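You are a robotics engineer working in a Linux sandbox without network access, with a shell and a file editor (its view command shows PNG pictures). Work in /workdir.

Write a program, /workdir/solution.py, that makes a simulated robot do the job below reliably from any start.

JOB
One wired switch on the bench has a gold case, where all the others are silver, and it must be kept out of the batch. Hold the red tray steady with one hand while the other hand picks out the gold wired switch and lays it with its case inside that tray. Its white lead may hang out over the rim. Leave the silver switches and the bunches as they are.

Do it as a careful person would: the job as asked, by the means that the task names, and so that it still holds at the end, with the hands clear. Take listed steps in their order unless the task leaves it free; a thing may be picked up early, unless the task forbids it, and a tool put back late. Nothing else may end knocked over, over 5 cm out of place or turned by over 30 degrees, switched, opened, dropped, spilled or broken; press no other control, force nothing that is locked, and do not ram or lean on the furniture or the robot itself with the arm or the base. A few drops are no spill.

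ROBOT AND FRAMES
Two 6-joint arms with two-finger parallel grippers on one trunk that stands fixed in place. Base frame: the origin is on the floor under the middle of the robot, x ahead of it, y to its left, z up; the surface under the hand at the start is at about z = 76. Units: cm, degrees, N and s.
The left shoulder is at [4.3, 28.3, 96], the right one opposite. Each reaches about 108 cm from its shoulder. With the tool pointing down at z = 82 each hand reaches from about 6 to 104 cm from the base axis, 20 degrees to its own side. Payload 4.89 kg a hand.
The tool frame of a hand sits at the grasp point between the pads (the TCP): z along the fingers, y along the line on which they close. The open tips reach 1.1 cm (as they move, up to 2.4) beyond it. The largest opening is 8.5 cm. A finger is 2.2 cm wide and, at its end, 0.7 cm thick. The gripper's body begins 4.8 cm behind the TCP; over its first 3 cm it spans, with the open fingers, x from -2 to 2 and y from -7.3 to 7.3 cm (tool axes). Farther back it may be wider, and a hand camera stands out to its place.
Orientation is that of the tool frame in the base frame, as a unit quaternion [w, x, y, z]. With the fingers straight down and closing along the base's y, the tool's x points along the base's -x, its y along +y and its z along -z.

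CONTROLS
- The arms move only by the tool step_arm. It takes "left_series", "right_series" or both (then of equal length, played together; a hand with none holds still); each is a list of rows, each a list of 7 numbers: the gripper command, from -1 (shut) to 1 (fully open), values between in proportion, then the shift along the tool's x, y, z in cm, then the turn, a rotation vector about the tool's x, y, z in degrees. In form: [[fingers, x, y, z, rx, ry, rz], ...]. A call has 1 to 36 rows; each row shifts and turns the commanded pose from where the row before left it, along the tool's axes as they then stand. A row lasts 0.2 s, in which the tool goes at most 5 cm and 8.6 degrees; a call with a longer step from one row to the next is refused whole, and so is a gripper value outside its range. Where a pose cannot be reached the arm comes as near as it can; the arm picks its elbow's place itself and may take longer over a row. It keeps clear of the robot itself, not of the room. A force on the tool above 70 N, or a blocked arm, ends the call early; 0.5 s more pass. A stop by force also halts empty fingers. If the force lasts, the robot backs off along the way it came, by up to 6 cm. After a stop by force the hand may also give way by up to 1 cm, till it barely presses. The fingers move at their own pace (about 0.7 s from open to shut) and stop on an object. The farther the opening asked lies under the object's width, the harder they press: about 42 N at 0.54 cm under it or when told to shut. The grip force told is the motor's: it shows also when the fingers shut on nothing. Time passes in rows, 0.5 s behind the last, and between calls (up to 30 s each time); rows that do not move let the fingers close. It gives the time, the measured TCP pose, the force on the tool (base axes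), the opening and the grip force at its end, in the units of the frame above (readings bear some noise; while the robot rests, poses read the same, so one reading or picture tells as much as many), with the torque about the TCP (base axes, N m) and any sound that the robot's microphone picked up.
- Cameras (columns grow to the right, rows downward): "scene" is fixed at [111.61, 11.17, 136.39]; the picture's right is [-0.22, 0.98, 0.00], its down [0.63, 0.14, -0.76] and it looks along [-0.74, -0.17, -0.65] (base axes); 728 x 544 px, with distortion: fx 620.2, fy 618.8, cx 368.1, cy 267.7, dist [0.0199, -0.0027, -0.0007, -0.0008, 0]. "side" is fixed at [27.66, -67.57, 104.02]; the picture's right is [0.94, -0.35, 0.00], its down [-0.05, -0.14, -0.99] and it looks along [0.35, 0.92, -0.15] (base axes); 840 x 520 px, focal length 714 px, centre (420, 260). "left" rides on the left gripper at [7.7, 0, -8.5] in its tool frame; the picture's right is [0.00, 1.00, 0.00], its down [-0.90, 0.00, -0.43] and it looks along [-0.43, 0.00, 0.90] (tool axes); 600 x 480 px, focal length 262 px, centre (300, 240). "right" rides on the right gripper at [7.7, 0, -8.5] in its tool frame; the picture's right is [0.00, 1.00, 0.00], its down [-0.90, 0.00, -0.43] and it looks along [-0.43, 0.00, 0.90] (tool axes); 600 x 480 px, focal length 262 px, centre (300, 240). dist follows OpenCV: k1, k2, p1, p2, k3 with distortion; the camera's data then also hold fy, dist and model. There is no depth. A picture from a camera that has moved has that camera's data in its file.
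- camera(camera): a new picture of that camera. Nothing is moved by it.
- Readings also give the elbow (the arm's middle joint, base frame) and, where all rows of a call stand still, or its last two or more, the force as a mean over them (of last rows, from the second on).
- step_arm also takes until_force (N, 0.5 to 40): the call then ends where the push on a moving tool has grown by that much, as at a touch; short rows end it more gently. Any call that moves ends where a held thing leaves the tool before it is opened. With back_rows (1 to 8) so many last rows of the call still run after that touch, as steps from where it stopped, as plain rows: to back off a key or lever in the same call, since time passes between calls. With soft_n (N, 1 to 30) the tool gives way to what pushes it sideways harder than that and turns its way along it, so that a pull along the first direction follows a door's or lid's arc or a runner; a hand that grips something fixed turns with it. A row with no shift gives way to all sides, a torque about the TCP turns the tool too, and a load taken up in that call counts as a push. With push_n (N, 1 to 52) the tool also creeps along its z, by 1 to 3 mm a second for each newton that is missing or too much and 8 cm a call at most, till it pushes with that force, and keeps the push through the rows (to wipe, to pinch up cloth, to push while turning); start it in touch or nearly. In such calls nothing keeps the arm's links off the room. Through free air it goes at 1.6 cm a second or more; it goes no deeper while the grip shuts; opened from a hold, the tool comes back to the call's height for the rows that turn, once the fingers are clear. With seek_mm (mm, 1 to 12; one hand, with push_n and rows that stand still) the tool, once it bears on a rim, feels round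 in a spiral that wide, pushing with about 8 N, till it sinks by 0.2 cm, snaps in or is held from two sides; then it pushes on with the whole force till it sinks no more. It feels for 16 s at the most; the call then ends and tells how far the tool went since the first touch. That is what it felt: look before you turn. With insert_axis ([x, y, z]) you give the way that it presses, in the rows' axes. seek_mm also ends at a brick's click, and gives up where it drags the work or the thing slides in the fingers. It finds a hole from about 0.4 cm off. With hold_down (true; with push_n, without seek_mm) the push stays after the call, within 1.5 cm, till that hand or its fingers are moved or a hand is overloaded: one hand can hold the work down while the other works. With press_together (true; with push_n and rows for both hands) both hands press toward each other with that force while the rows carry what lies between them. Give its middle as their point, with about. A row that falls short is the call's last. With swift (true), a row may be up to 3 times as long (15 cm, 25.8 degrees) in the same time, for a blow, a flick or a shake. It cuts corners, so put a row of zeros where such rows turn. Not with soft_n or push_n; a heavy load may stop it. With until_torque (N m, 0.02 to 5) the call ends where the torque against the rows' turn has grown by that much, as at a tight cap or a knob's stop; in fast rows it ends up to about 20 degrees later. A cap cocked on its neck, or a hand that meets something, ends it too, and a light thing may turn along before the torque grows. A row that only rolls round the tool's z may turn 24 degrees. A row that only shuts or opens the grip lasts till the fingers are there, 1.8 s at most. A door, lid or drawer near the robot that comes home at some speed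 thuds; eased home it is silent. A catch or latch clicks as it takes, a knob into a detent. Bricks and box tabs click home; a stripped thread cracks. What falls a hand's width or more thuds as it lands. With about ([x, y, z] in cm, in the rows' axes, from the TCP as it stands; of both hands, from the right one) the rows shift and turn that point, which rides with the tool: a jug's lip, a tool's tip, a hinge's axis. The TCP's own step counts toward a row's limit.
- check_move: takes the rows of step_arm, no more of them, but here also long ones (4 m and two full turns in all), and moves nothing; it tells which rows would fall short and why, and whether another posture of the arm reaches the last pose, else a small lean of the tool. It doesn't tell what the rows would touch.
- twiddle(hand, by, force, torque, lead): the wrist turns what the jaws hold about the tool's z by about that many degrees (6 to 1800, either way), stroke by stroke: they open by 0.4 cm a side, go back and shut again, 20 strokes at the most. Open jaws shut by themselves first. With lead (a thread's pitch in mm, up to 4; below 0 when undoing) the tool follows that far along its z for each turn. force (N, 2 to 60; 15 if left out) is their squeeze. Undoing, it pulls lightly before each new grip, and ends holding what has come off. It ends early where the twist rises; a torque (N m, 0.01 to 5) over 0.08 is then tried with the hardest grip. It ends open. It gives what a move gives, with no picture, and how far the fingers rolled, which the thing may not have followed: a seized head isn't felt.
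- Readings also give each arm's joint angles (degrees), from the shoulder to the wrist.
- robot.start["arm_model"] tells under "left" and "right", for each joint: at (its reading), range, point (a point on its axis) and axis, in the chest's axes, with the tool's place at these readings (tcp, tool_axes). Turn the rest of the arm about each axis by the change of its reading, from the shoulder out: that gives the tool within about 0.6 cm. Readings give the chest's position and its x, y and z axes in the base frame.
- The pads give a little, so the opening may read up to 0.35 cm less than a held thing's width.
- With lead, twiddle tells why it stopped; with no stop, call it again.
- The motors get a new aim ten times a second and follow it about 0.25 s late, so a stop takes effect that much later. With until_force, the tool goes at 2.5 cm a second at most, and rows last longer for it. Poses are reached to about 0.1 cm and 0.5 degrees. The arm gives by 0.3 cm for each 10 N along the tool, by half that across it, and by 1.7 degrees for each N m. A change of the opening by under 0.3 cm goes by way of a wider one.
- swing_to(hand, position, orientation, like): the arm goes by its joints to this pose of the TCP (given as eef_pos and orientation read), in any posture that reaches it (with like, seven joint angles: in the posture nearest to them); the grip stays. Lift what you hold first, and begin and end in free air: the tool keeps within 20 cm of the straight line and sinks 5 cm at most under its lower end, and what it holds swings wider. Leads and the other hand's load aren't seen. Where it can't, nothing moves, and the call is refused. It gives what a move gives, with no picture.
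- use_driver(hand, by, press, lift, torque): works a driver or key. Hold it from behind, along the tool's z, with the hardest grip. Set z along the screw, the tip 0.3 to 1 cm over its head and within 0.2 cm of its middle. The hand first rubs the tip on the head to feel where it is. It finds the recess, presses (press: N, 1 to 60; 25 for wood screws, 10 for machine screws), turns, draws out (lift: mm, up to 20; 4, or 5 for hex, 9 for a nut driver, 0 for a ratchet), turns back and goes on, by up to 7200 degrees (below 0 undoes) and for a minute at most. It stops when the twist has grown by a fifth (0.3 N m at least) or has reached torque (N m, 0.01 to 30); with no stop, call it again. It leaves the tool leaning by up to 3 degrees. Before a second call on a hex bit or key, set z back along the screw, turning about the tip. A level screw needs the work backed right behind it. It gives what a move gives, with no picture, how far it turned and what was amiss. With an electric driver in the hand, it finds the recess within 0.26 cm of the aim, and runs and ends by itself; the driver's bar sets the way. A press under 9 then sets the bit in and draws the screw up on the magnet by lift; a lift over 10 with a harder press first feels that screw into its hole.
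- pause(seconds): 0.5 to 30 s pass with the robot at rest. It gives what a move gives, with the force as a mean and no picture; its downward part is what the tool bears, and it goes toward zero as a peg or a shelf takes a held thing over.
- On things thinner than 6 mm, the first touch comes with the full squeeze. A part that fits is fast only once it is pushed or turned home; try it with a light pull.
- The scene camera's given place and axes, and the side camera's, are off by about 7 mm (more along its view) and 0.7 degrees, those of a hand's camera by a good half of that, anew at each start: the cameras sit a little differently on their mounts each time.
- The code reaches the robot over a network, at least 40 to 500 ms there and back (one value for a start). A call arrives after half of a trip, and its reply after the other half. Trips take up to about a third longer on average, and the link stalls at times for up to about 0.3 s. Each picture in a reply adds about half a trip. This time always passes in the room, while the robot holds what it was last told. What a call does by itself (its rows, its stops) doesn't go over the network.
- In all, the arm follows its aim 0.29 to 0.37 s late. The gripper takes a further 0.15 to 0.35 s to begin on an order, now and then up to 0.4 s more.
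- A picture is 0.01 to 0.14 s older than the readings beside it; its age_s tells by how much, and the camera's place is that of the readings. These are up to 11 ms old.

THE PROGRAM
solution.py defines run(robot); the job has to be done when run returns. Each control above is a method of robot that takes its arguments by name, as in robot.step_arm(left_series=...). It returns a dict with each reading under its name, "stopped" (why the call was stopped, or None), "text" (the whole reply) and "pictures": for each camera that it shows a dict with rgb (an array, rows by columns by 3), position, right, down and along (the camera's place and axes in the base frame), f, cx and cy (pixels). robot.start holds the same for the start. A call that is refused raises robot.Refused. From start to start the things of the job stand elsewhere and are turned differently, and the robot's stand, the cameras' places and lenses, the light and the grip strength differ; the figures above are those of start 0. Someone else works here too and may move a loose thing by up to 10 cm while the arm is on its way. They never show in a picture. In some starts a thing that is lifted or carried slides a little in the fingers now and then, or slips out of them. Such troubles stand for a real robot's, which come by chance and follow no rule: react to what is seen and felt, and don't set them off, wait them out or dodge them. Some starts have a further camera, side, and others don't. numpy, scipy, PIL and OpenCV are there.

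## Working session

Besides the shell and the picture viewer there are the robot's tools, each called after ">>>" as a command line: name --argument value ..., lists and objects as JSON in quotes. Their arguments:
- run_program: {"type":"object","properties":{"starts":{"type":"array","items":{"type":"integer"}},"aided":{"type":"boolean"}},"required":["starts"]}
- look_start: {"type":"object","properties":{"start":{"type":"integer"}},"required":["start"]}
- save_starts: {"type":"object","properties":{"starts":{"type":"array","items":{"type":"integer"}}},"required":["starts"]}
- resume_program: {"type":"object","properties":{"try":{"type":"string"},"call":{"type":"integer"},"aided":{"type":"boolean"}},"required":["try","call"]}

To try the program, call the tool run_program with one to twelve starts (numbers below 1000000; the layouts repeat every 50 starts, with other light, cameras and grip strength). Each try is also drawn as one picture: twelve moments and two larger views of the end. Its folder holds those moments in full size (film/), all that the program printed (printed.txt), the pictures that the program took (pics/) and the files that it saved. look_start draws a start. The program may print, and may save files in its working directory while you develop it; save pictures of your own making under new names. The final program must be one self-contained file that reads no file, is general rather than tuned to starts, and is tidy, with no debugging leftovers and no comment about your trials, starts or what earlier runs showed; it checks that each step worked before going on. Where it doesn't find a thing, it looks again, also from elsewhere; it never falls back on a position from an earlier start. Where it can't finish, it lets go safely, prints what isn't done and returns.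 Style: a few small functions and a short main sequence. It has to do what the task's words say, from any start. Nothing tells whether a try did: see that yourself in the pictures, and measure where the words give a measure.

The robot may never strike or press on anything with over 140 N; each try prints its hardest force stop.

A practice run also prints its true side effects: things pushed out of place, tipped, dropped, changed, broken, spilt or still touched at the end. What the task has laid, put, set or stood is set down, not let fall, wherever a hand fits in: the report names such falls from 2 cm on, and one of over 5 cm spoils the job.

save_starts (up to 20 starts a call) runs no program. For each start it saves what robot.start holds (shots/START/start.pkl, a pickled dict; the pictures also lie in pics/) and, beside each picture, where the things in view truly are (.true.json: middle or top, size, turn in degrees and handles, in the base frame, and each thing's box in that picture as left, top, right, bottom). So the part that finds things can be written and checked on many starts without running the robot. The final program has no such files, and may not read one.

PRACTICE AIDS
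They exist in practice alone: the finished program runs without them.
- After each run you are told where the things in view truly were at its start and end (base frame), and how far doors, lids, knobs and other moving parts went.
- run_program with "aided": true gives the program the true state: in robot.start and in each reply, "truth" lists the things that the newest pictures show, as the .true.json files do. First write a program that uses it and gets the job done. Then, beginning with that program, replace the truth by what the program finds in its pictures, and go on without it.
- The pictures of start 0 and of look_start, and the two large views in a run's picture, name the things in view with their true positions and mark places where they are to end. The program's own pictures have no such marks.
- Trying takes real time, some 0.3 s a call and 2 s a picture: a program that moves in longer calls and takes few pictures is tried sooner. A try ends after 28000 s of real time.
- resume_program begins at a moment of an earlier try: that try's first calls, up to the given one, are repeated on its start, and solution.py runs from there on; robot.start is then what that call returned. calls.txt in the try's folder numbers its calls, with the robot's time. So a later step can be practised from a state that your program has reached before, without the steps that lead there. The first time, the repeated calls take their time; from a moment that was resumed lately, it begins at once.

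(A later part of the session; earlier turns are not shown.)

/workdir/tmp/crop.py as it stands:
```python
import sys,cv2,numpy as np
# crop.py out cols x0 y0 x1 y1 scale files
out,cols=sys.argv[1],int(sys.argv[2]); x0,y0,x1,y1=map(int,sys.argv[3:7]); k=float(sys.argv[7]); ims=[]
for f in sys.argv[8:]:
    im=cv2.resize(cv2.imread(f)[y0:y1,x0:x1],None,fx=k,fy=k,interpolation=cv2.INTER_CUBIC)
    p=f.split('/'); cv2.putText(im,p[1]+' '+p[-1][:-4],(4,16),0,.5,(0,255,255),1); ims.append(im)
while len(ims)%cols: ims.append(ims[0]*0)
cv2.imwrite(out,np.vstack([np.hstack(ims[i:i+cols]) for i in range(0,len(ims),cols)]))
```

```bash
cd /workdir && cp main.py solution.py && awk 'length>120{print FILENAME": "FNR}' solution.py; python3 -m pyflakes solution.py 2>/dev/null; wc -l solution.py; sed -n '1,26p;/^# -* the steps/,$p' solution.py
```

```text
395 solution.py
"""The left hand holds the red tray while the right hand lays the gold wired switch in it.

Units are cm and degrees. Places on the bench are complex numbers, x + iy in the base frame.
"""
from collections import namedtuple

import cv2
import numpy as np
from scipy.spatial.transform import Rotation

BENCH, TRAY_FLOOR, CASE_TOP, RIM = 76.0, 76.3, 76.8, 80.0   # heights
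TRAY_LENGTH, TRAY_WIDTH = 15.0, 12.0
TIP = 2.3                   # reach of the nearly shut fingertips beyond the TCP
OPENING = 3.6               # of the fingers, before and after a grip
TRAVEL = 97.0               # height of the TCP that clears everything on the bench
SKIM = RIM + TIP + 0.6      # height of the TCP that just takes the fingertips over the rim
REACH = 87.5                # of an upright hand, from the axis of the arm's first joint
YAWS = range(-135, 186, 5)  # that the picking hand's wrist allows
GRIP_TURNS = [0, 90, 15, -15, 75, 105, 30, -30, 60, 120, 45, -45]   # best first; 0 takes the case by its ends
PIXELS = 14                 # per cm, in a top view
# A hand as balls, [x, y, z, radius] in its tool frame: fingers, knuckles, body, wrist, camera.
HAND_SHAPE = np.array([[0, -1.5, 0.5, 1.8], [0, 1.5, 0.5, 1.8], [0, -4.4, -5.2, 2.3], [0, 4.4, -5.2, 2.3],
                       [0, 0, -4.5, 3.2], [0, 0, -9.5, 4.6], [-4.3, 0, -10.2, 3.0], [0, 0, -16, 4.8],
                       [0, 0, -23, 6.5], [8.3, 0, -9.9, 2.2], [5.2, 0, -11.5, 1.5]])

# yaw 0 has the hand's camera toward the robot; lean is a vector, in degrees, toward which the wrist tips.
# ---------------------------------------------------------------- the steps of the job

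def let_go(hand):
    """Set down the case if it is held, open the fingers and lift the hand away."""
    if hand.holds_case:
        hand.touch_down()
    hand.fingers(OPENING)
    if hand.pose.z < TRAVEL:
        hand.to_height(max(hand.pose.z, RIM + 7), pace=1.5)
        hand.to_height(TRAVEL)


def withdraw(hand):
    let_go(hand)
    hand.hover(60 + (32j if hand.side == 'left' else -32j), TRAVEL + 5)


def still_there(holder, tray):
    now = see_tray(holder.picture(), tray.at)
    return now and abs(now.at - tray.at) < 2


def pinch_tray(holder, tray):
    """Pinch the tray's near wall, leaning away to the left to leave room for the other hand."""
    ahead = heading(tray.yaw)
    grip = Pose(tray.at + (0.15 - TRAY_WIDTH / 2 + 3.7j) * ahead, RIM - 0.2, tray.yaw + 90, 50j * ahead)
    return (holder.move(grip._replace(z=RIM + 7)) and still_there(holder, tray)
            and holder.move(grip, pace=0.5, until_force=4)
            and 0.12 < holder.fingers(0) < 0.5 and still_there(holder, tray))


def hold_tray(holder):
    for _ in range(3):
        for at in sightings(holder, see_tray, [60, 60 + 20j, 60 - 10j, 72]):
            tray = measure(holder, see_tray, at, TRAVEL, (0, 90, -90))
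            whole = tray and abs(tray.length - TRAY_LENGTH) < 1.5 and abs(tray.width - TRAY_WIDTH) < 1.5
            if whole and pinch_tray(holder, tray):
                return tray
            let_go(holder)
    raise Unfinished('the red tray was not found or could not be gripped')


def first_free(poses, holder):
    """The first of these poses to which the hand can sink without coming near the other hand."""
    for pose in poses:
        if all(clearance(pose._replace(z=z), holder.pose) > 0.9 for z in np.arange(pose.z, TRAVEL)):
            return pose
    raise Unfinished('there is no room for the hand that picks the switch')


def grips(picker, case, tray, turns):
    """Poses that take the case clear of the tray's wall, with the jaws so many degrees off its length."""
    away = off_tray(case.at, tray)
    gap, away = abs(away), away / abs(away)
    on_edge = case.width < 1.6
    for axis in case.yaw + 90 * on_edge + turns:
        local = away / heading(axis)
        along, across = abs(local.real), abs(local.imag)
        overlap = along * (OPENING / 2 + 1.75) + across * 1.3 - gap     # of a finger and the rim
        shift = np.clip(overlap, 0, 0.3 + 0.3 * across)
        tilt = np.degrees(np.arctan2(max(overlap - shift, 0), (RIM - BENCH) * across))
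        lean = np.copysign(tilt, local.imag) * heading(axis + 90) + picker.lean_to_reach(case.at)
        tips_pass = overlap - shift <= along
        if tips_pass and tilt < 25 and abs((lean / heading(axis)).real) < 8:
            yaw = wrap(axis - 45, 180) - 45     # the camera stands out low: first to the side away from the bunches
            for yaw in [yaw, yaw + 180] if yaw + 180 <= YAWS[-1] else [yaw]:
                yield Pose(case.at + away * shift + TIP * lean * np.pi / 180, BENCH + TIP, yaw, lean)


def grip_case(picker, case, tray, turns):
    """Grip the case, if it is still where it was, with the fingertips just off the bench."""
    grip = first_free(grips(picker, case, tray, turns), picker.other)
    if not (picker.move(grip._replace(z=picker.pose.z)) and picker.to_height(SKIM, until_force=4)
            and any(p.length > 1.3 and abs(p.at - case.at) < 2.2 for p in gold_patches(picker.picture(), case.at, 6))):
        return False
    picker.touch_down()
    if picker.pose.z > grip.z + 0.8:
        return False
    picker.to_height(picker.pose.z + 0.1)
    picker.fingers(0)
    return picker.holds_case


def lay_case(picker, tray):
    """Take the case in over the far wall and down to the floor in one sweep, so that the lead drapes over the rim."""
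    ahead = heading(tray.yaw)
    hang = picker.pose.z - BENCH + 0.02 * abs(picker.pose.lean)     # of the case's lowest edge under the upright TCP
    least_turned = sorted(YAWS, key=lambda yaw: abs(yaw - picker.pose.yaw))
    places = (Pose(tray.at + (0.8 - 2.2j) * ahead, TRAY_FLOOR + hang, yaw) for yaw in least_turned)
    place = first_free(places, picker.other)
    above = place._replace(z=RIM + hang + 0.6)
    outside = above._replace(at=above.at + 9 * ahead)
    landing = [place._replace(z=place.z + rise) for rise in (1.3, 0.5, 0.1)]    # ever shorter rows: ever slower
    if picker.to_height(above.z) and picker.holds_case and picker.move(outside, above, *landing):
        picker.fingers(OPENING)


def put_case_in_tray(picker, tray):
    for attempt in range(6):
        case = find_case(picker, tray)
        if not case:
            return
        gripped = grip_case(picker, case, tray, np.roll(GRIP_TURNS, -(attempt // 2)))
        if gripped:
            lay_case(picker, tray)
        let_go(picker)
        if gripped and lies_inside(picker, tray):
            return


def run(robot):
    holder, picker = Hand(robot, 'left'), Hand(robot, 'right')
    holder.other, picker.other = picker, holder
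    try:
        withdraw(picker)
        for _ in range(3):
            tray = hold_tray(holder)
            put_case_in_tray(picker, tray)
            withdraw(picker)
            withdraw(holder)
            done = lies_inside(picker, tray)
            withdraw(picker)
            if done:
                print('The gold switch lies with its case in the red tray.')
                return
        raise Unfinished('the gold switch is not seen to lie in the red tray')
    except (Unfinished, robot.Refused) as reason:
        print('Not done:', reason)
        withdraw(picker)
        withdraw(holder)
```

>>> run_program --starts '[30,31,32,33,34,35,36,37,38,39]'

```text
start 30: the program ran to its end; ended at 77 s after 44 calls; force stops 0; side effects: none; picture: runs/029_start30/film.png
truly, at the start (base frame, cm): wired switch middle [71.2, 11.6, 76.4], turned -81.0 degrees; parts tray middle [56.3, 4.0, 78.0], turned -90.0 degrees; red parts tray top [56.3, 4.0, 76.3], turned -90.0 degrees; wired switch middle [64.6, -20.6, 85.8], turned -72.0 degrees; clear sleeve middle [70.5, 38.5, 76.1]; wired switch middle [62.8, -15.4, 87.0], turned -100.0 degrees; wired switch middle [70.1, -18.5, 85.8], turned -91.0 degrees; clear sleeve middle [69.4, 41.5, 76.1]; clear sleeve middle [73.2, 38.0, 76.1]; wired switch middle [63.1, -16.3, 86.2], turned -76.0 degrees; clear sleeve middle [69.1, 43.2, 76.1]; wired switch middle [61.4, -30.1, 84.3], turned -47.0 degrees; wired switch middle [68.6, -15.2, 85.7], turned -75.0 degrees; switch lead middle [74.8, 28.4, 76.5]; switch lead middle [74.6, 27.5, 76.4]; wired switch middle [70.6, -13.9, 84.9], turned -109.0 degrees
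truly, at the end (base frame, cm): wired switch middle [56.0, 1.0, 77.1], turned -65.0 degrees; parts tray middle [56.2, 4.0, 78.0], turned -90.0 degrees; red parts tray top [56.2, 4.0, 76.3], turned -90.0 degrees; wired switch middle [61.4, -30.2, 84.2], turned -46.0 degrees; wired switch middle [64.6, -20.7, 85.8], turned -73.0 degrees; wired switch middle [63.2, -16.3, 86.2], turned -75.0 degrees; wired switch middle [62.8, -15.4, 87.0], turned -101.0 degrees; wired switch middle [62.7, -25.0, 80.5], turned -159.0 degrees; wired switch middle [70.1, -18.5, 85.8], turned -90.0 degrees; wired switch middle [68.6, -15.2, 85.6], turned -75.0 degrees; white sleeve bunch middle [77.5, -29.2, 82.2], turned -88.0 degrees; switch bunch middle [76.4, -24.1, 82.1], turned -90.0 degrees; wired switch middle [58.8, 23.8, 77.2], turned -153.0 degrees; wired switch middle [52.4, 29.3, 76.9], turned -103.0 degrees; steel case middle [56.7, -26.9, 76.4], turned -110.0 degrees; wired switch middle [61.1, -18.7, 78.9], turned -81.0 degrees
The gold switch lies with its case in the red tray.

start 31: the program ran to its end; ended at 72 s after 44 calls; force stops 0; side effects: none; picture: runs/029_start31/film.png
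truly, at the start (base frame, cm): wired switch middle [66.8, -3.6, 76.4], turned 137.0 degrees; parts tray middle [56.2, -6.0, 78.0], turned -90.0 degrees; red parts tray top [56.2, -6.0, 76.3], turned -90.0 degrees; wired switch middle [64.6, -30.6, 85.8], turned -72.0 degrees; wired switch middle [62.8, -25.4, 87.0], turned -100.0 degrees; wired switch middle [63.1, -26.3, 86.2], turned -76.0 degrees; wired switch middle [70.1, -28.5, 85.8], turned -91.0 degrees; wired switch middle [61.4, -40.1, 84.3], turned -47.0 degrees; wired switch middle [68.6, -25.2, 85.7], turned -75.0 degrees; wired switch middle [70.6, -23.9, 84.9], turned -109.0 degrees; wired switch middle [62.7, -35.0, 80.5], turned -159.0 degrees; wired switch middle [65.6, -23.1, 82.6], turned -93.0 degrees; switch lead middle [75.4, -29.1, 84.1]; wired switch middle [71.5, -22.4, 84.3], turned -88.0 degrees; switch lead middle [76.4, -27.8, 84.5]; switch bunch middle [76.3, -34.1, 82.1], turned -90.0 degrees
truly, at the end (base frame, cm): wired switch middle [57.2, -7.8, 77.0], turned 132.0 degrees; parts tray middle [56.3, -6.0, 78.0], turned -90.0 degrees; red parts tray top [56.3, -6.0, 76.3], turned -90.0 degrees; wired switch middle [62.8, -25.4, 87.0], turned -101.0 degrees; wired switch middle [64.6, -30.7, 85.8], turned -72.0 degrees; wired switch middle [63.2, -26.3, 86.2], turned -75.0 degrees; wired switch middle [70.1, -28.5, 85.8], turned -90.0 degrees; wired switch middle [61.4, -40.1, 84.3], turned -47.0 degrees; wired switch middle [68.6, -25.2, 85.6], turned -75.0 degrees; wired switch middle [70.6, -23.9, 84.9], turned -109.0 degrees; wired switch middle [62.7, -35.0, 80.5], turned -159.0 degrees; wired switch middle [65.6, -23.1, 82.6], turned -93.0 degrees; wired switch middle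 [64.7, -22.5, 81.6], turned -105.0 degrees; wired switch middle [71.5, -22.4, 84.3], turned -88.0 degrees; wired switch middle [61.1, -28.7, 78.9], turned -81.0 degrees; switch lead middle [75.4, -29.1, 84.1]
The gold switch lies with its case in the red tray.

start 32: the program ran to its end; ended at 89 s after 46 calls; force stops 0; side effects: none; picture: runs/029_start32/film.png
truly, at the start (base frame, cm): wired switch middle [72.4, 0.9, 76.4], turned -116.0 degrees; parts tray middle [56.2, -6.0, 78.0], turned -90.0 degrees; red parts tray top [56.2, -6.0, 76.3], turned -90.0 degrees; wired switch middle [62.8, -25.4, 87.0], turned -100.0 degrees; wired switch middle [63.1, -26.3, 86.2], turned -76.0 degrees; wired switch middle [64.6, -30.6, 85.8], turned -72.0 degrees; wired switch middle [68.6, -25.2, 85.7], turned -75.0 degrees; wired switch middle [65.6, -23.1, 82.6], turned -93.0 degrees; wired switch middle [64.7, -22.5, 81.6], turned -105.0 degrees; wired switch middle [70.1, -28.5, 85.8], turned -91.0 degrees; wired switch middle [70.6, -23.9, 84.9], turned -109.0 degrees; wired switch middle [71.5, -22.4, 84.3], turned -88.0 degrees; wired switch middle [67.9, -18.0, 81.9], turned -106.0 degrees; wired switch middle [61.0, -28.7, 78.9], turned -81.0 degrees; wired switch middle [68.0, -18.0, 81.1], turned -112.0 degrees; wired switch middle [73.0, -18.0, 84.9], turned -87.0 degrees
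truly, at the end (base frame, cm): wired switch middle [56.7, -7.9, 77.1], turned -111.0 degrees; parts tray middle [56.6, -6.0, 78.0], turned -90.0 degrees; red parts tray top [56.6, -6.0, 76.3], turned -90.0 degrees; wired switch middle [62.8, -25.4, 87.0], turned -100.0 degrees; wired switch middle [64.6, -30.6, 85.8], turned -72.0 degrees; wired switch middle [63.2, -26.2, 86.2], turned -76.0 degrees; wired switch middle [70.1, -28.5, 85.8], turned -91.0 degrees; wired switch middle [61.4, -40.1, 84.3], turned -47.0 degrees; wired switch middle [68.6, -25.2, 85.7], turned -75.0 degrees; wired switch middle [70.6, -23.9, 84.9], turned -109.0 degrees; wired switch middle [62.7, -35.0, 80.5], turned -159.0 degrees; wired switch middle [65.6, -23.1, 82.6], turned -93.0 degrees; wired switch middle [64.7, -22.5, 81.6], turned -105.0 degrees; wired switch middle [71.5, -22.4, 84.3], turned -88.0 degrees; wired switch middle [61.0, -28.7, 78.9], turned -81.0 degrees; switch lead middle [75.4, -29.1, 84.1]
The gold switch lies with its case in the red tray.

start 33: the program ran to its end; ended at 82 s after 46 calls; force stops 0; side effects: none; picture: runs/029_start33/film.png
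truly, at the start (base frame, cm): wired switch middle [74.1, -4.2, 76.4], turned -2.0 degrees; parts tray middle [56.2, -6.0, 78.0], turned -90.0 degrees; red parts tray top [56.2, -6.0, 76.3], turned -90.0 degrees; wired switch middle [70.1, -28.5, 85.8], turned -91.0 degrees; wired switch middle [64.6, -30.6, 85.8], turned -72.0 degrees; wired switch middle [68.6, -25.2, 85.7], turned -75.0 degrees; wired switch middle [62.7, -25.4, 87.0], turned -100.0 degrees; wired switch middle [63.1, -26.3, 86.2], turned -76.0 degrees; switch lead middle [75.4, -29.1, 84.1]; wired switch middle [70.6, -23.9, 84.9], turned -109.0 degrees; switch lead middle [76.4, -27.8, 84.5]; switch bunch middle [76.3, -34.1, 82.1], turned -90.0 degrees; switch lead middle [78.8, -29.6, 84.3]; wired switch middle [61.4, -40.1, 84.3], turned -47.0 degrees; wired switch middle [71.5, -22.4, 84.3], turned -88.0 degrees; white sleeve bunch middle [77.5, -39.2, 82.2], turned -87.0 degrees
truly, at the end (base frame, cm): wired switch middle [57.2, -8.0, 76.9], turned 4.0 degrees; parts tray middle [56.2, -6.0, 78.0], turned -90.0 degrees; red parts tray top [56.2, -6.0, 76.3], turned -90.0 degrees; wired switch middle [62.8, -25.4, 87.0], turned -101.0 degrees; wired switch middle [64.6, -30.7, 85.8], turned -73.0 degrees; wired switch middle [63.2, -26.3, 86.2], turned -75.0 degrees; wired switch middle [70.1, -28.5, 85.8], turned -90.0 degrees; wired switch middle [61.4, -40.1, 84.2], turned -47.0 degrees; wired switch middle [68.6, -25.2, 85.6], turned -75.0 degrees; wired switch middle [70.6, -23.9, 84.9], turned -109.0 degrees; wired switch middle [62.7, -35.0, 80.5], turned -159.0 degrees; wired switch middle [65.6, -23.1, 82.6], turned -93.0 degrees; wired switch middle [64.6, -22.5, 81.6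], turned -105.0 degrees; wired switch middle [71.5, -22.4, 84.3], turned -88.0 degrees; wired switch middle [61.1, -28.7, 78.9], turned -81.0 degrees; switch lead middle [75.4, -29.1, 84.1]
The gold switch lies with its case in the red tray.

start 34: the program ran to its end; ended at 69 s after 42 calls; force stops 0; side effects: none; picture: runs/029_start34/film.png
truly, at the start (base frame, cm): wired switch middle [71.3, 1.7, 76.4], turned -165.0 degrees; parts tray middle [56.2, -1.0, 78.0], turned -90.0 degrees; red parts tray top [56.2, -1.0, 76.3], turned -90.0 degrees; wired switch middle [62.8, -20.4, 87.0], turned -100.0 degrees; wired switch middle [63.1, -21.2, 86.2], turned -76.0 degrees; wired switch middle [64.6, -25.6, 85.8], turned -72.0 degrees; wired switch middle [68.6, -20.2, 85.7], turned -75.0 degrees; wired switch middle [61.4, -35.1, 84.3], turned -47.0 degrees; wired switch middle [65.6, -18.1, 82.6], turned -93.0 degrees; wired switch middle [70.1, -23.5, 85.8], turned -91.0 degrees; wired switch middle [64.7, -17.5, 81.6], turned -105.0 degrees; wired switch middle [70.6, -18.9, 84.9], turned -109.0 degrees; wired switch middle [61.0, -23.7, 78.9], turned -81.0 degrees; wired switch middle [62.7, -30.0, 80.5], turned -159.0 degrees; wired switch middle [52.4, 24.3, 76.9], turned -103.0 degrees; wired switch middle [71.5, -17.4, 84.3], turned -88.0 degrees
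truly, at the end (base frame, cm): wired switch middle [56.9, -2.6, 76.8], turned -151.0 degrees; parts tray middle [56.3, -1.0, 78.0], turned -90.0 degrees; red parts tray top [56.3, -1.0, 76.3], turned -90.0 degrees; wired switch middle [64.6, -25.7, 85.8], turned -72.0 degrees; wired switch middle [61.4, -35.1, 84.2], turned -47.0 degrees; wired switch middle [62.8, -20.4, 87.0], turned -101.0 degrees; wired switch middle [63.2, -21.3, 86.2], turned -75.0 degrees; wired switch middle [70.1, -23.5, 85.8], turned -90.0 degrees; wired switch middle [62.7, -30.0, 80.5], turned -159.0 degrees; wired switch middle [68.6, -20.2, 85.6], turned -75.0 degrees; wired switch middle [70.6, -18.9, 84.9], turned -109.0 degrees; wired switch middle [65.6, -18.1, 82.6], turned -93.0 degrees; wired switch middle [61.1, -23.7, 78.9], turned -81.0 degrees; switch bunch middle [76.4, -29.1, 82.1], turned -90.0 degrees; switch lead middle [75.4, -24.1, 84.1]; white sleeve bunch middle [77.5, -34.2, 82.2], turned -88.0 degrees
The gold switch lies with its case in the red tray.

start 35: the program ran to its end; ended at 84 s after 44 calls; force stops 0; side effects: none; picture: runs/029_start35/film.png
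truly, at the start (base frame, cm): wired switch middle [80.5, 4.4, 76.4], turned -162.0 degrees; parts tray middle [61.2, -1.0, 78.0], turned -90.0 degrees; red parts tray top [61.2, -1.0, 76.3], turned -90.0 degrees; wired switch middle [69.6, -25.6, 85.8], turned -72.0 degrees; wired switch middle [66.4, -35.1, 84.3], turned -47.0 degrees; wired switch middle [67.8, -20.4, 87.0], turned -100.0 degrees; wired switch middle [68.1, -21.3, 86.2], turned -76.0 degrees; wired switch middle [75.1, -23.5, 85.8], turned -91.0 degrees; wired switch middle [73.6, -20.2, 85.7], turned -75.0 degrees; wired switch middle [67.7, -30.0, 80.5], turned -159.0 degrees; switch bunch middle [81.3, -29.1, 82.1], turned -90.0 degrees; wired switch middle [75.6, -18.9, 84.9], turned -109.0 degrees; switch lead middle [80.4, -24.1, 84.1]; white sleeve bunch middle [82.5, -34.2, 82.2], turned -87.0 degrees; switch lead middle [81.4, -22.8, 84.5]; wired switch middle [70.6, -18.1, 82.6], turned -93.0 degrees
truly, at the end (base frame, cm): wired switch middle [61.0, -2.8, 77.7], turned -170.0 degrees; parts tray middle [61.2, -1.0, 78.0], turned -90.0 degrees; red parts tray top [61.2, -1.0, 76.3], turned -90.0 degrees; wired switch middle [66.4, -35.1, 84.2], turned -47.0 degrees; wired switch middle [69.6, -25.7, 85.8], turned -72.0 degrees; wired switch middle [67.8, -20.4, 87.0], turned -101.0 degrees; wired switch middle [68.2, -21.3, 86.2], turned -75.0 degrees; wired switch middle [67.7, -30.0, 80.5], turned -159.0 degrees; wired switch middle [75.1, -23.5, 85.8], turned -90.0 degrees; wired switch middle [73.6, -20.2, 85.6], turned -75.0 degrees; wired switch middle [66.2, -23.7, 78.9], turned -81.0 degrees; steel case middle [61.7, -31.9, 76.4], turned -110.0 degrees; wired switch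 middle [70.6, -18.1, 82.6], turned -93.0 degrees; wired switch middle [75.6, -18.9, 84.9], turned -109.0 degrees; wired switch middle [57.4, 24.3, 76.9], turned -103.0 degrees; wired switch middle [69.6, -17.5, 81.6], turned -105.0 degrees
The gold switch lies with its case in the red tray.

start 36: the program ran to its end; ended at 84 s after 42 calls; force stops 0; side effects: none; picture: runs/029_start36/film.png
truly, at the start (base frame, cm): wired switch middle [65.4, 2.9, 76.4], turned -92.0 degrees; parts tray middle [56.2, -1.0, 78.0], turned -90.0 degrees; red parts tray top [56.2, -1.0, 76.3], turned -90.0 degrees; wired switch middle [62.8, -20.4, 87.0], turned -100.0 degrees; wired switch middle [63.1, -21.3, 86.2], turned -76.0 degrees; wired switch middle [64.6, -25.6, 85.8], turned -72.0 degrees; wired switch middle [65.6, -18.1, 82.6], turned -93.0 degrees; wired switch middle [68.6, -20.2, 85.7], turned -75.0 degrees; wired switch middle [64.7, -17.5, 81.6], turned -105.0 degrees; wired switch middle [61.0, -23.7, 78.9], turned -81.0 degrees; wired switch middle [70.1, -23.5, 85.8], turned -91.0 degrees; wired switch middle [70.6, -18.9, 84.9], turned -109.0 degrees; steel case middle [59.1, -19.1, 76.9], turned -104.0 degrees; wired switch middle [67.9, -12.9, 81.9], turned -106.0 degrees; steel case middle [60.9, -15.9, 76.9], turned -96.0 degrees; wired switch middle [71.5, -17.4, 84.3], turned -88.0 degrees
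truly, at the end (base frame, cm): wired switch middle [55.9, -3.5, 77.1], turned -72.0 degrees; parts tray middle [56.2, -1.0, 78.0], turned -91.0 degrees; red parts tray top [56.2, -1.0, 76.3], turned -91.0 degrees; wired switch middle [64.6, -25.7, 85.8], turned -73.0 degrees; wired switch middle [61.4, -35.1, 84.2], turned -47.0 degrees; wired switch middle [62.8, -20.4, 87.0], turned -101.0 degrees; wired switch middle [63.2, -21.3, 86.2], turned -75.0 degrees; wired switch middle [70.1, -23.5, 85.8], turned -90.0 degrees; wired switch middle [62.7, -30.0, 80.5], turned -159.0 degrees; wired switch middle [68.6, -20.2, 85.6], turned -75.0 degrees; wired switch middle [70.6, -18.9, 84.9], turned -109.0 degrees; wired switch middle [65.6, -18.1, 82.6], turned -93.0 degrees; switch bunch middle [76.4, -29.1, 82.1], turned -90.0 degrees; wired switch middle [61.2, -23.7, 78.9], turned -81.0 degrees; switch lead middle [75.4, -24.1, 84.1]; white sleeve bunch middle [77.5, -34.2, 82.2], turned -88.0 degrees
The gold switch lies with its case in the red tray.

start 37: the program ran to its end; ended at 81 s after 42 calls; force stops 0; side effects: none; picture: runs/029_start37/film.png
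truly, at the start (base frame, cm): wired switch middle [70.4, 2.0, 76.4], turned -97.0 degrees; parts tray middle [56.2, -6.0, 78.0], turned -90.0 degrees; red parts tray top [56.2, -6.0, 76.3], turned -90.0 degrees; wired switch middle [62.7, -25.4, 87.0], turned -100.0 degrees; wired switch middle [63.1, -26.3, 86.2], turned -76.0 degrees; wired switch middle [64.6, -30.6, 85.8], turned -72.0 degrees; wired switch middle [68.6, -25.2, 85.7], turned -75.0 degrees; wired switch middle [70.1, -28.5, 85.8], turned -91.0 degrees; wired switch middle [70.6, -23.9, 84.9], turned -109.0 degrees; wired switch middle [71.5, -22.4, 84.3], turned -88.0 degrees; wired switch middle [65.6, -23.1, 82.6], turned -93.0 degrees; switch lead middle [76.4, -27.8, 84.5]; switch lead middle [75.4, -29.1, 84.1]; wired switch middle [73.0, -18.0, 84.9], turned -87.0 degrees; wired switch middle [64.7, -22.5, 81.6], turned -105.0 degrees; wired switch middle [74.4, -18.6, 84.3], turned -117.0 degrees
truly, at the end (base frame, cm): wired switch middle [54.9, -8.0, 76.9], turned -58.0 degrees; parts tray middle [56.2, -6.0, 78.0], turned -90.0 degrees; red parts tray top [56.2, -6.0, 76.3], turned -90.0 degrees; wired switch middle [62.8, -25.4, 87.0], turned -102.0 degrees; wired switch middle [64.6, -30.7, 85.8], turned -72.0 degrees; wired switch middle [63.2, -26.3, 86.2], turned -75.0 degrees; wired switch middle [70.1, -28.5, 85.8], turned -90.0 degrees; wired switch middle [61.4, -40.1, 84.2], turned -47.0 degrees; wired switch middle [68.6, -25.2, 85.6], turned -75.0 degrees; wired switch middle [70.6, -23.9, 84.9], turned -109.0 degrees; wired switch middle [62.7, -35.0, 80.5], turned -159.0 degrees; wired switch middle [65.6, -23.1, 82.6], turned -93.0 degrees; wired switch middle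 [64.6, -22.5, 81.6], turned -105.0 degrees; wired switch middle [71.5, -22.4, 84.3], turned -88.0 degrees; wired switch middle [61.2, -28.7, 78.9], turned -81.0 degrees; switch lead middle [75.4, -29.1, 84.1]
The gold switch lies with its case in the red tray.

start 38: the program ran to its end; ended at 75 s after 42 calls; force stops 0; side effects: none; picture: runs/029_start38/film.png
truly, at the start (base frame, cm): wired switch middle [71.1, 3.4, 76.4], turned 41.0 degrees; parts tray middle [51.2, -1.0, 78.0], turned -90.0 degrees; red parts tray top [51.2, -1.0, 76.3], turned -90.0 degrees; wired switch middle [57.8, -20.4, 87.0], turned -100.0 degrees; wired switch middle [58.1, -21.2, 86.2], turned -76.0 degrees; wired switch middle [59.6, -25.6, 85.8], turned -72.0 degrees; wired switch middle [63.6, -20.2, 85.7], turned -75.0 degrees; wired switch middle [65.1, -23.5, 85.8], turned -91.0 degrees; wired switch middle [65.6, -18.9, 84.9], turned -109.0 degrees; wired switch middle [56.4, -35.1, 84.3], turned -47.0 degrees; wired switch middle [60.6, -18.1, 82.6], turned -93.0 degrees; wired switch middle [66.5, -17.4, 84.3], turned -88.0 degrees; wired switch middle [53.8, 18.8, 77.2], turned -153.0 degrees; wired switch middle [47.4, 24.3, 76.9], turned -103.0 degrees; wired switch middle [59.7, -17.5, 81.6], turned -105.0 degrees; switch lead middle [70.4, -24.1, 84.1]
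truly, at the end (base frame, cm): wired switch middle [49.0, -4.5, 77.9], turned 125.0 degrees; parts tray middle [51.4, -1.0, 78.0], turned -90.0 degrees; red parts tray top [51.4, -1.0, 76.3], turned -90.0 degrees; wired switch middle [59.6, -25.7, 85.8], turned -72.0 degrees; wired switch middle [56.4, -35.1, 84.3], turned -47.0 degrees; wired switch middle [65.1, -23.5, 85.8], turned -91.0 degrees; wired switch middle [57.8, -20.4, 87.0], turned -100.0 degrees; wired switch middle [58.2, -21.3, 86.2], turned -76.0 degrees; wired switch middle [63.6, -20.2, 85.7], turned -75.0 degrees; wired switch middle [57.7, -30.0, 80.5], turned -159.0 degrees; switch bunch middle [71.3, -29.1, 82.1], turned -90.0 degrees; white sleeve bunch middle [72.5, -34.2, 82.2], turned -87.0 degrees; switch lead middle [70.4, -24.1, 84.1]; wired switch middle [65.6, -18.9, 84.9], turned -109.0 degrees; switch lead middle [71.4, -22.8, 84.5]; switch lead middle [73.8, -24.6, 84.3]
The gold switch lies with its case in the red tray.

start 39: the program ran to its end; ended at 73 s after 42 calls; force stops 0; side effects: none; picture: runs/029_start39/film.png
truly, at the start (base frame, cm): wired switch middle [67.3, 11.6, 76.4], turned -50.0 degrees; parts tray middle [56.3, 4.0, 78.0], turned -90.0 degrees; red parts tray top [56.3, 4.0, 76.3], turned -90.0 degrees; wired switch middle [70.1, -18.5, 85.8], turned -91.0 degrees; wired switch middle [64.6, -20.7, 85.8], turned -72.0 degrees; wired switch middle [68.6, -15.2, 85.7], turned -75.0 degrees; wired switch middle [62.8, -15.4, 87.0], turned -100.0 degrees; wired switch middle [63.1, -16.3, 86.2], turned -76.0 degrees; wired switch middle [70.6, -13.9, 84.9], turned -109.0 degrees; switch lead middle [75.4, -19.1, 84.1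]; switch lead middle [76.4, -17.8, 84.5]; switch lead middle [78.8, -19.6, 84.3]; wired switch middle [71.5, -12.4, 84.3], turned -88.0 degrees; switch bunch middle [76.3, -24.1, 82.1], turned -90.0 degrees; switch lead middle [80.7, -17.6, 85.0]; white sleeve bunch middle [77.5, -29.2, 82.2], turned -87.0 degrees
truly, at the end (base frame, cm): wired switch middle [57.1, 1.4, 77.0], turned -33.0 degrees; parts tray middle [56.5, 4.1, 78.0], turned -89.0 degrees; red parts tray top [56.5, 4.1, 76.3], turned -89.0 degrees; wired switch middle [61.4, -30.1, 84.3], turned -47.0 degrees; wired switch middle [64.6, -20.7, 85.8], turned -72.0 degrees; wired switch middle [63.2, -16.3, 86.2], turned -75.0 degrees; wired switch middle [62.8, -15.4, 87.0], turned -101.0 degrees; wired switch middle [62.7, -25.0, 80.5], turned -159.0 degrees; wired switch middle [70.1, -18.5, 85.8], turned -90.0 degrees; wired switch middle [68.6, -15.2, 85.6], turned -75.0 degrees; white sleeve bunch middle [77.5, -29.2, 82.2], turned -88.0 degrees; switch bunch middle [76.4, -24.1, 82.1], turned -90.0 degrees; wired switch middle [58.8, 23.8, 77.2], turned -153.0 degrees; wired switch middle [52.4, 29.3, 76.9], turned -103.0 degrees; steel case middle [56.7, -26.9, 76.4], turned -110.0 degrees; wired switch middle [61.1, -18.7, 78.9], turned -81.0 degrees
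The gold switch lies with its case in the red tray.
```

```bash
cd /workdir && python3 tmp/crop.py tmp/a.png 5 150 0 490 290 0.9 $(for d in runs/029_*; do ls $d/pics/*_right.png | sort -V | tail -1; done)
```

```text
(no output)
```

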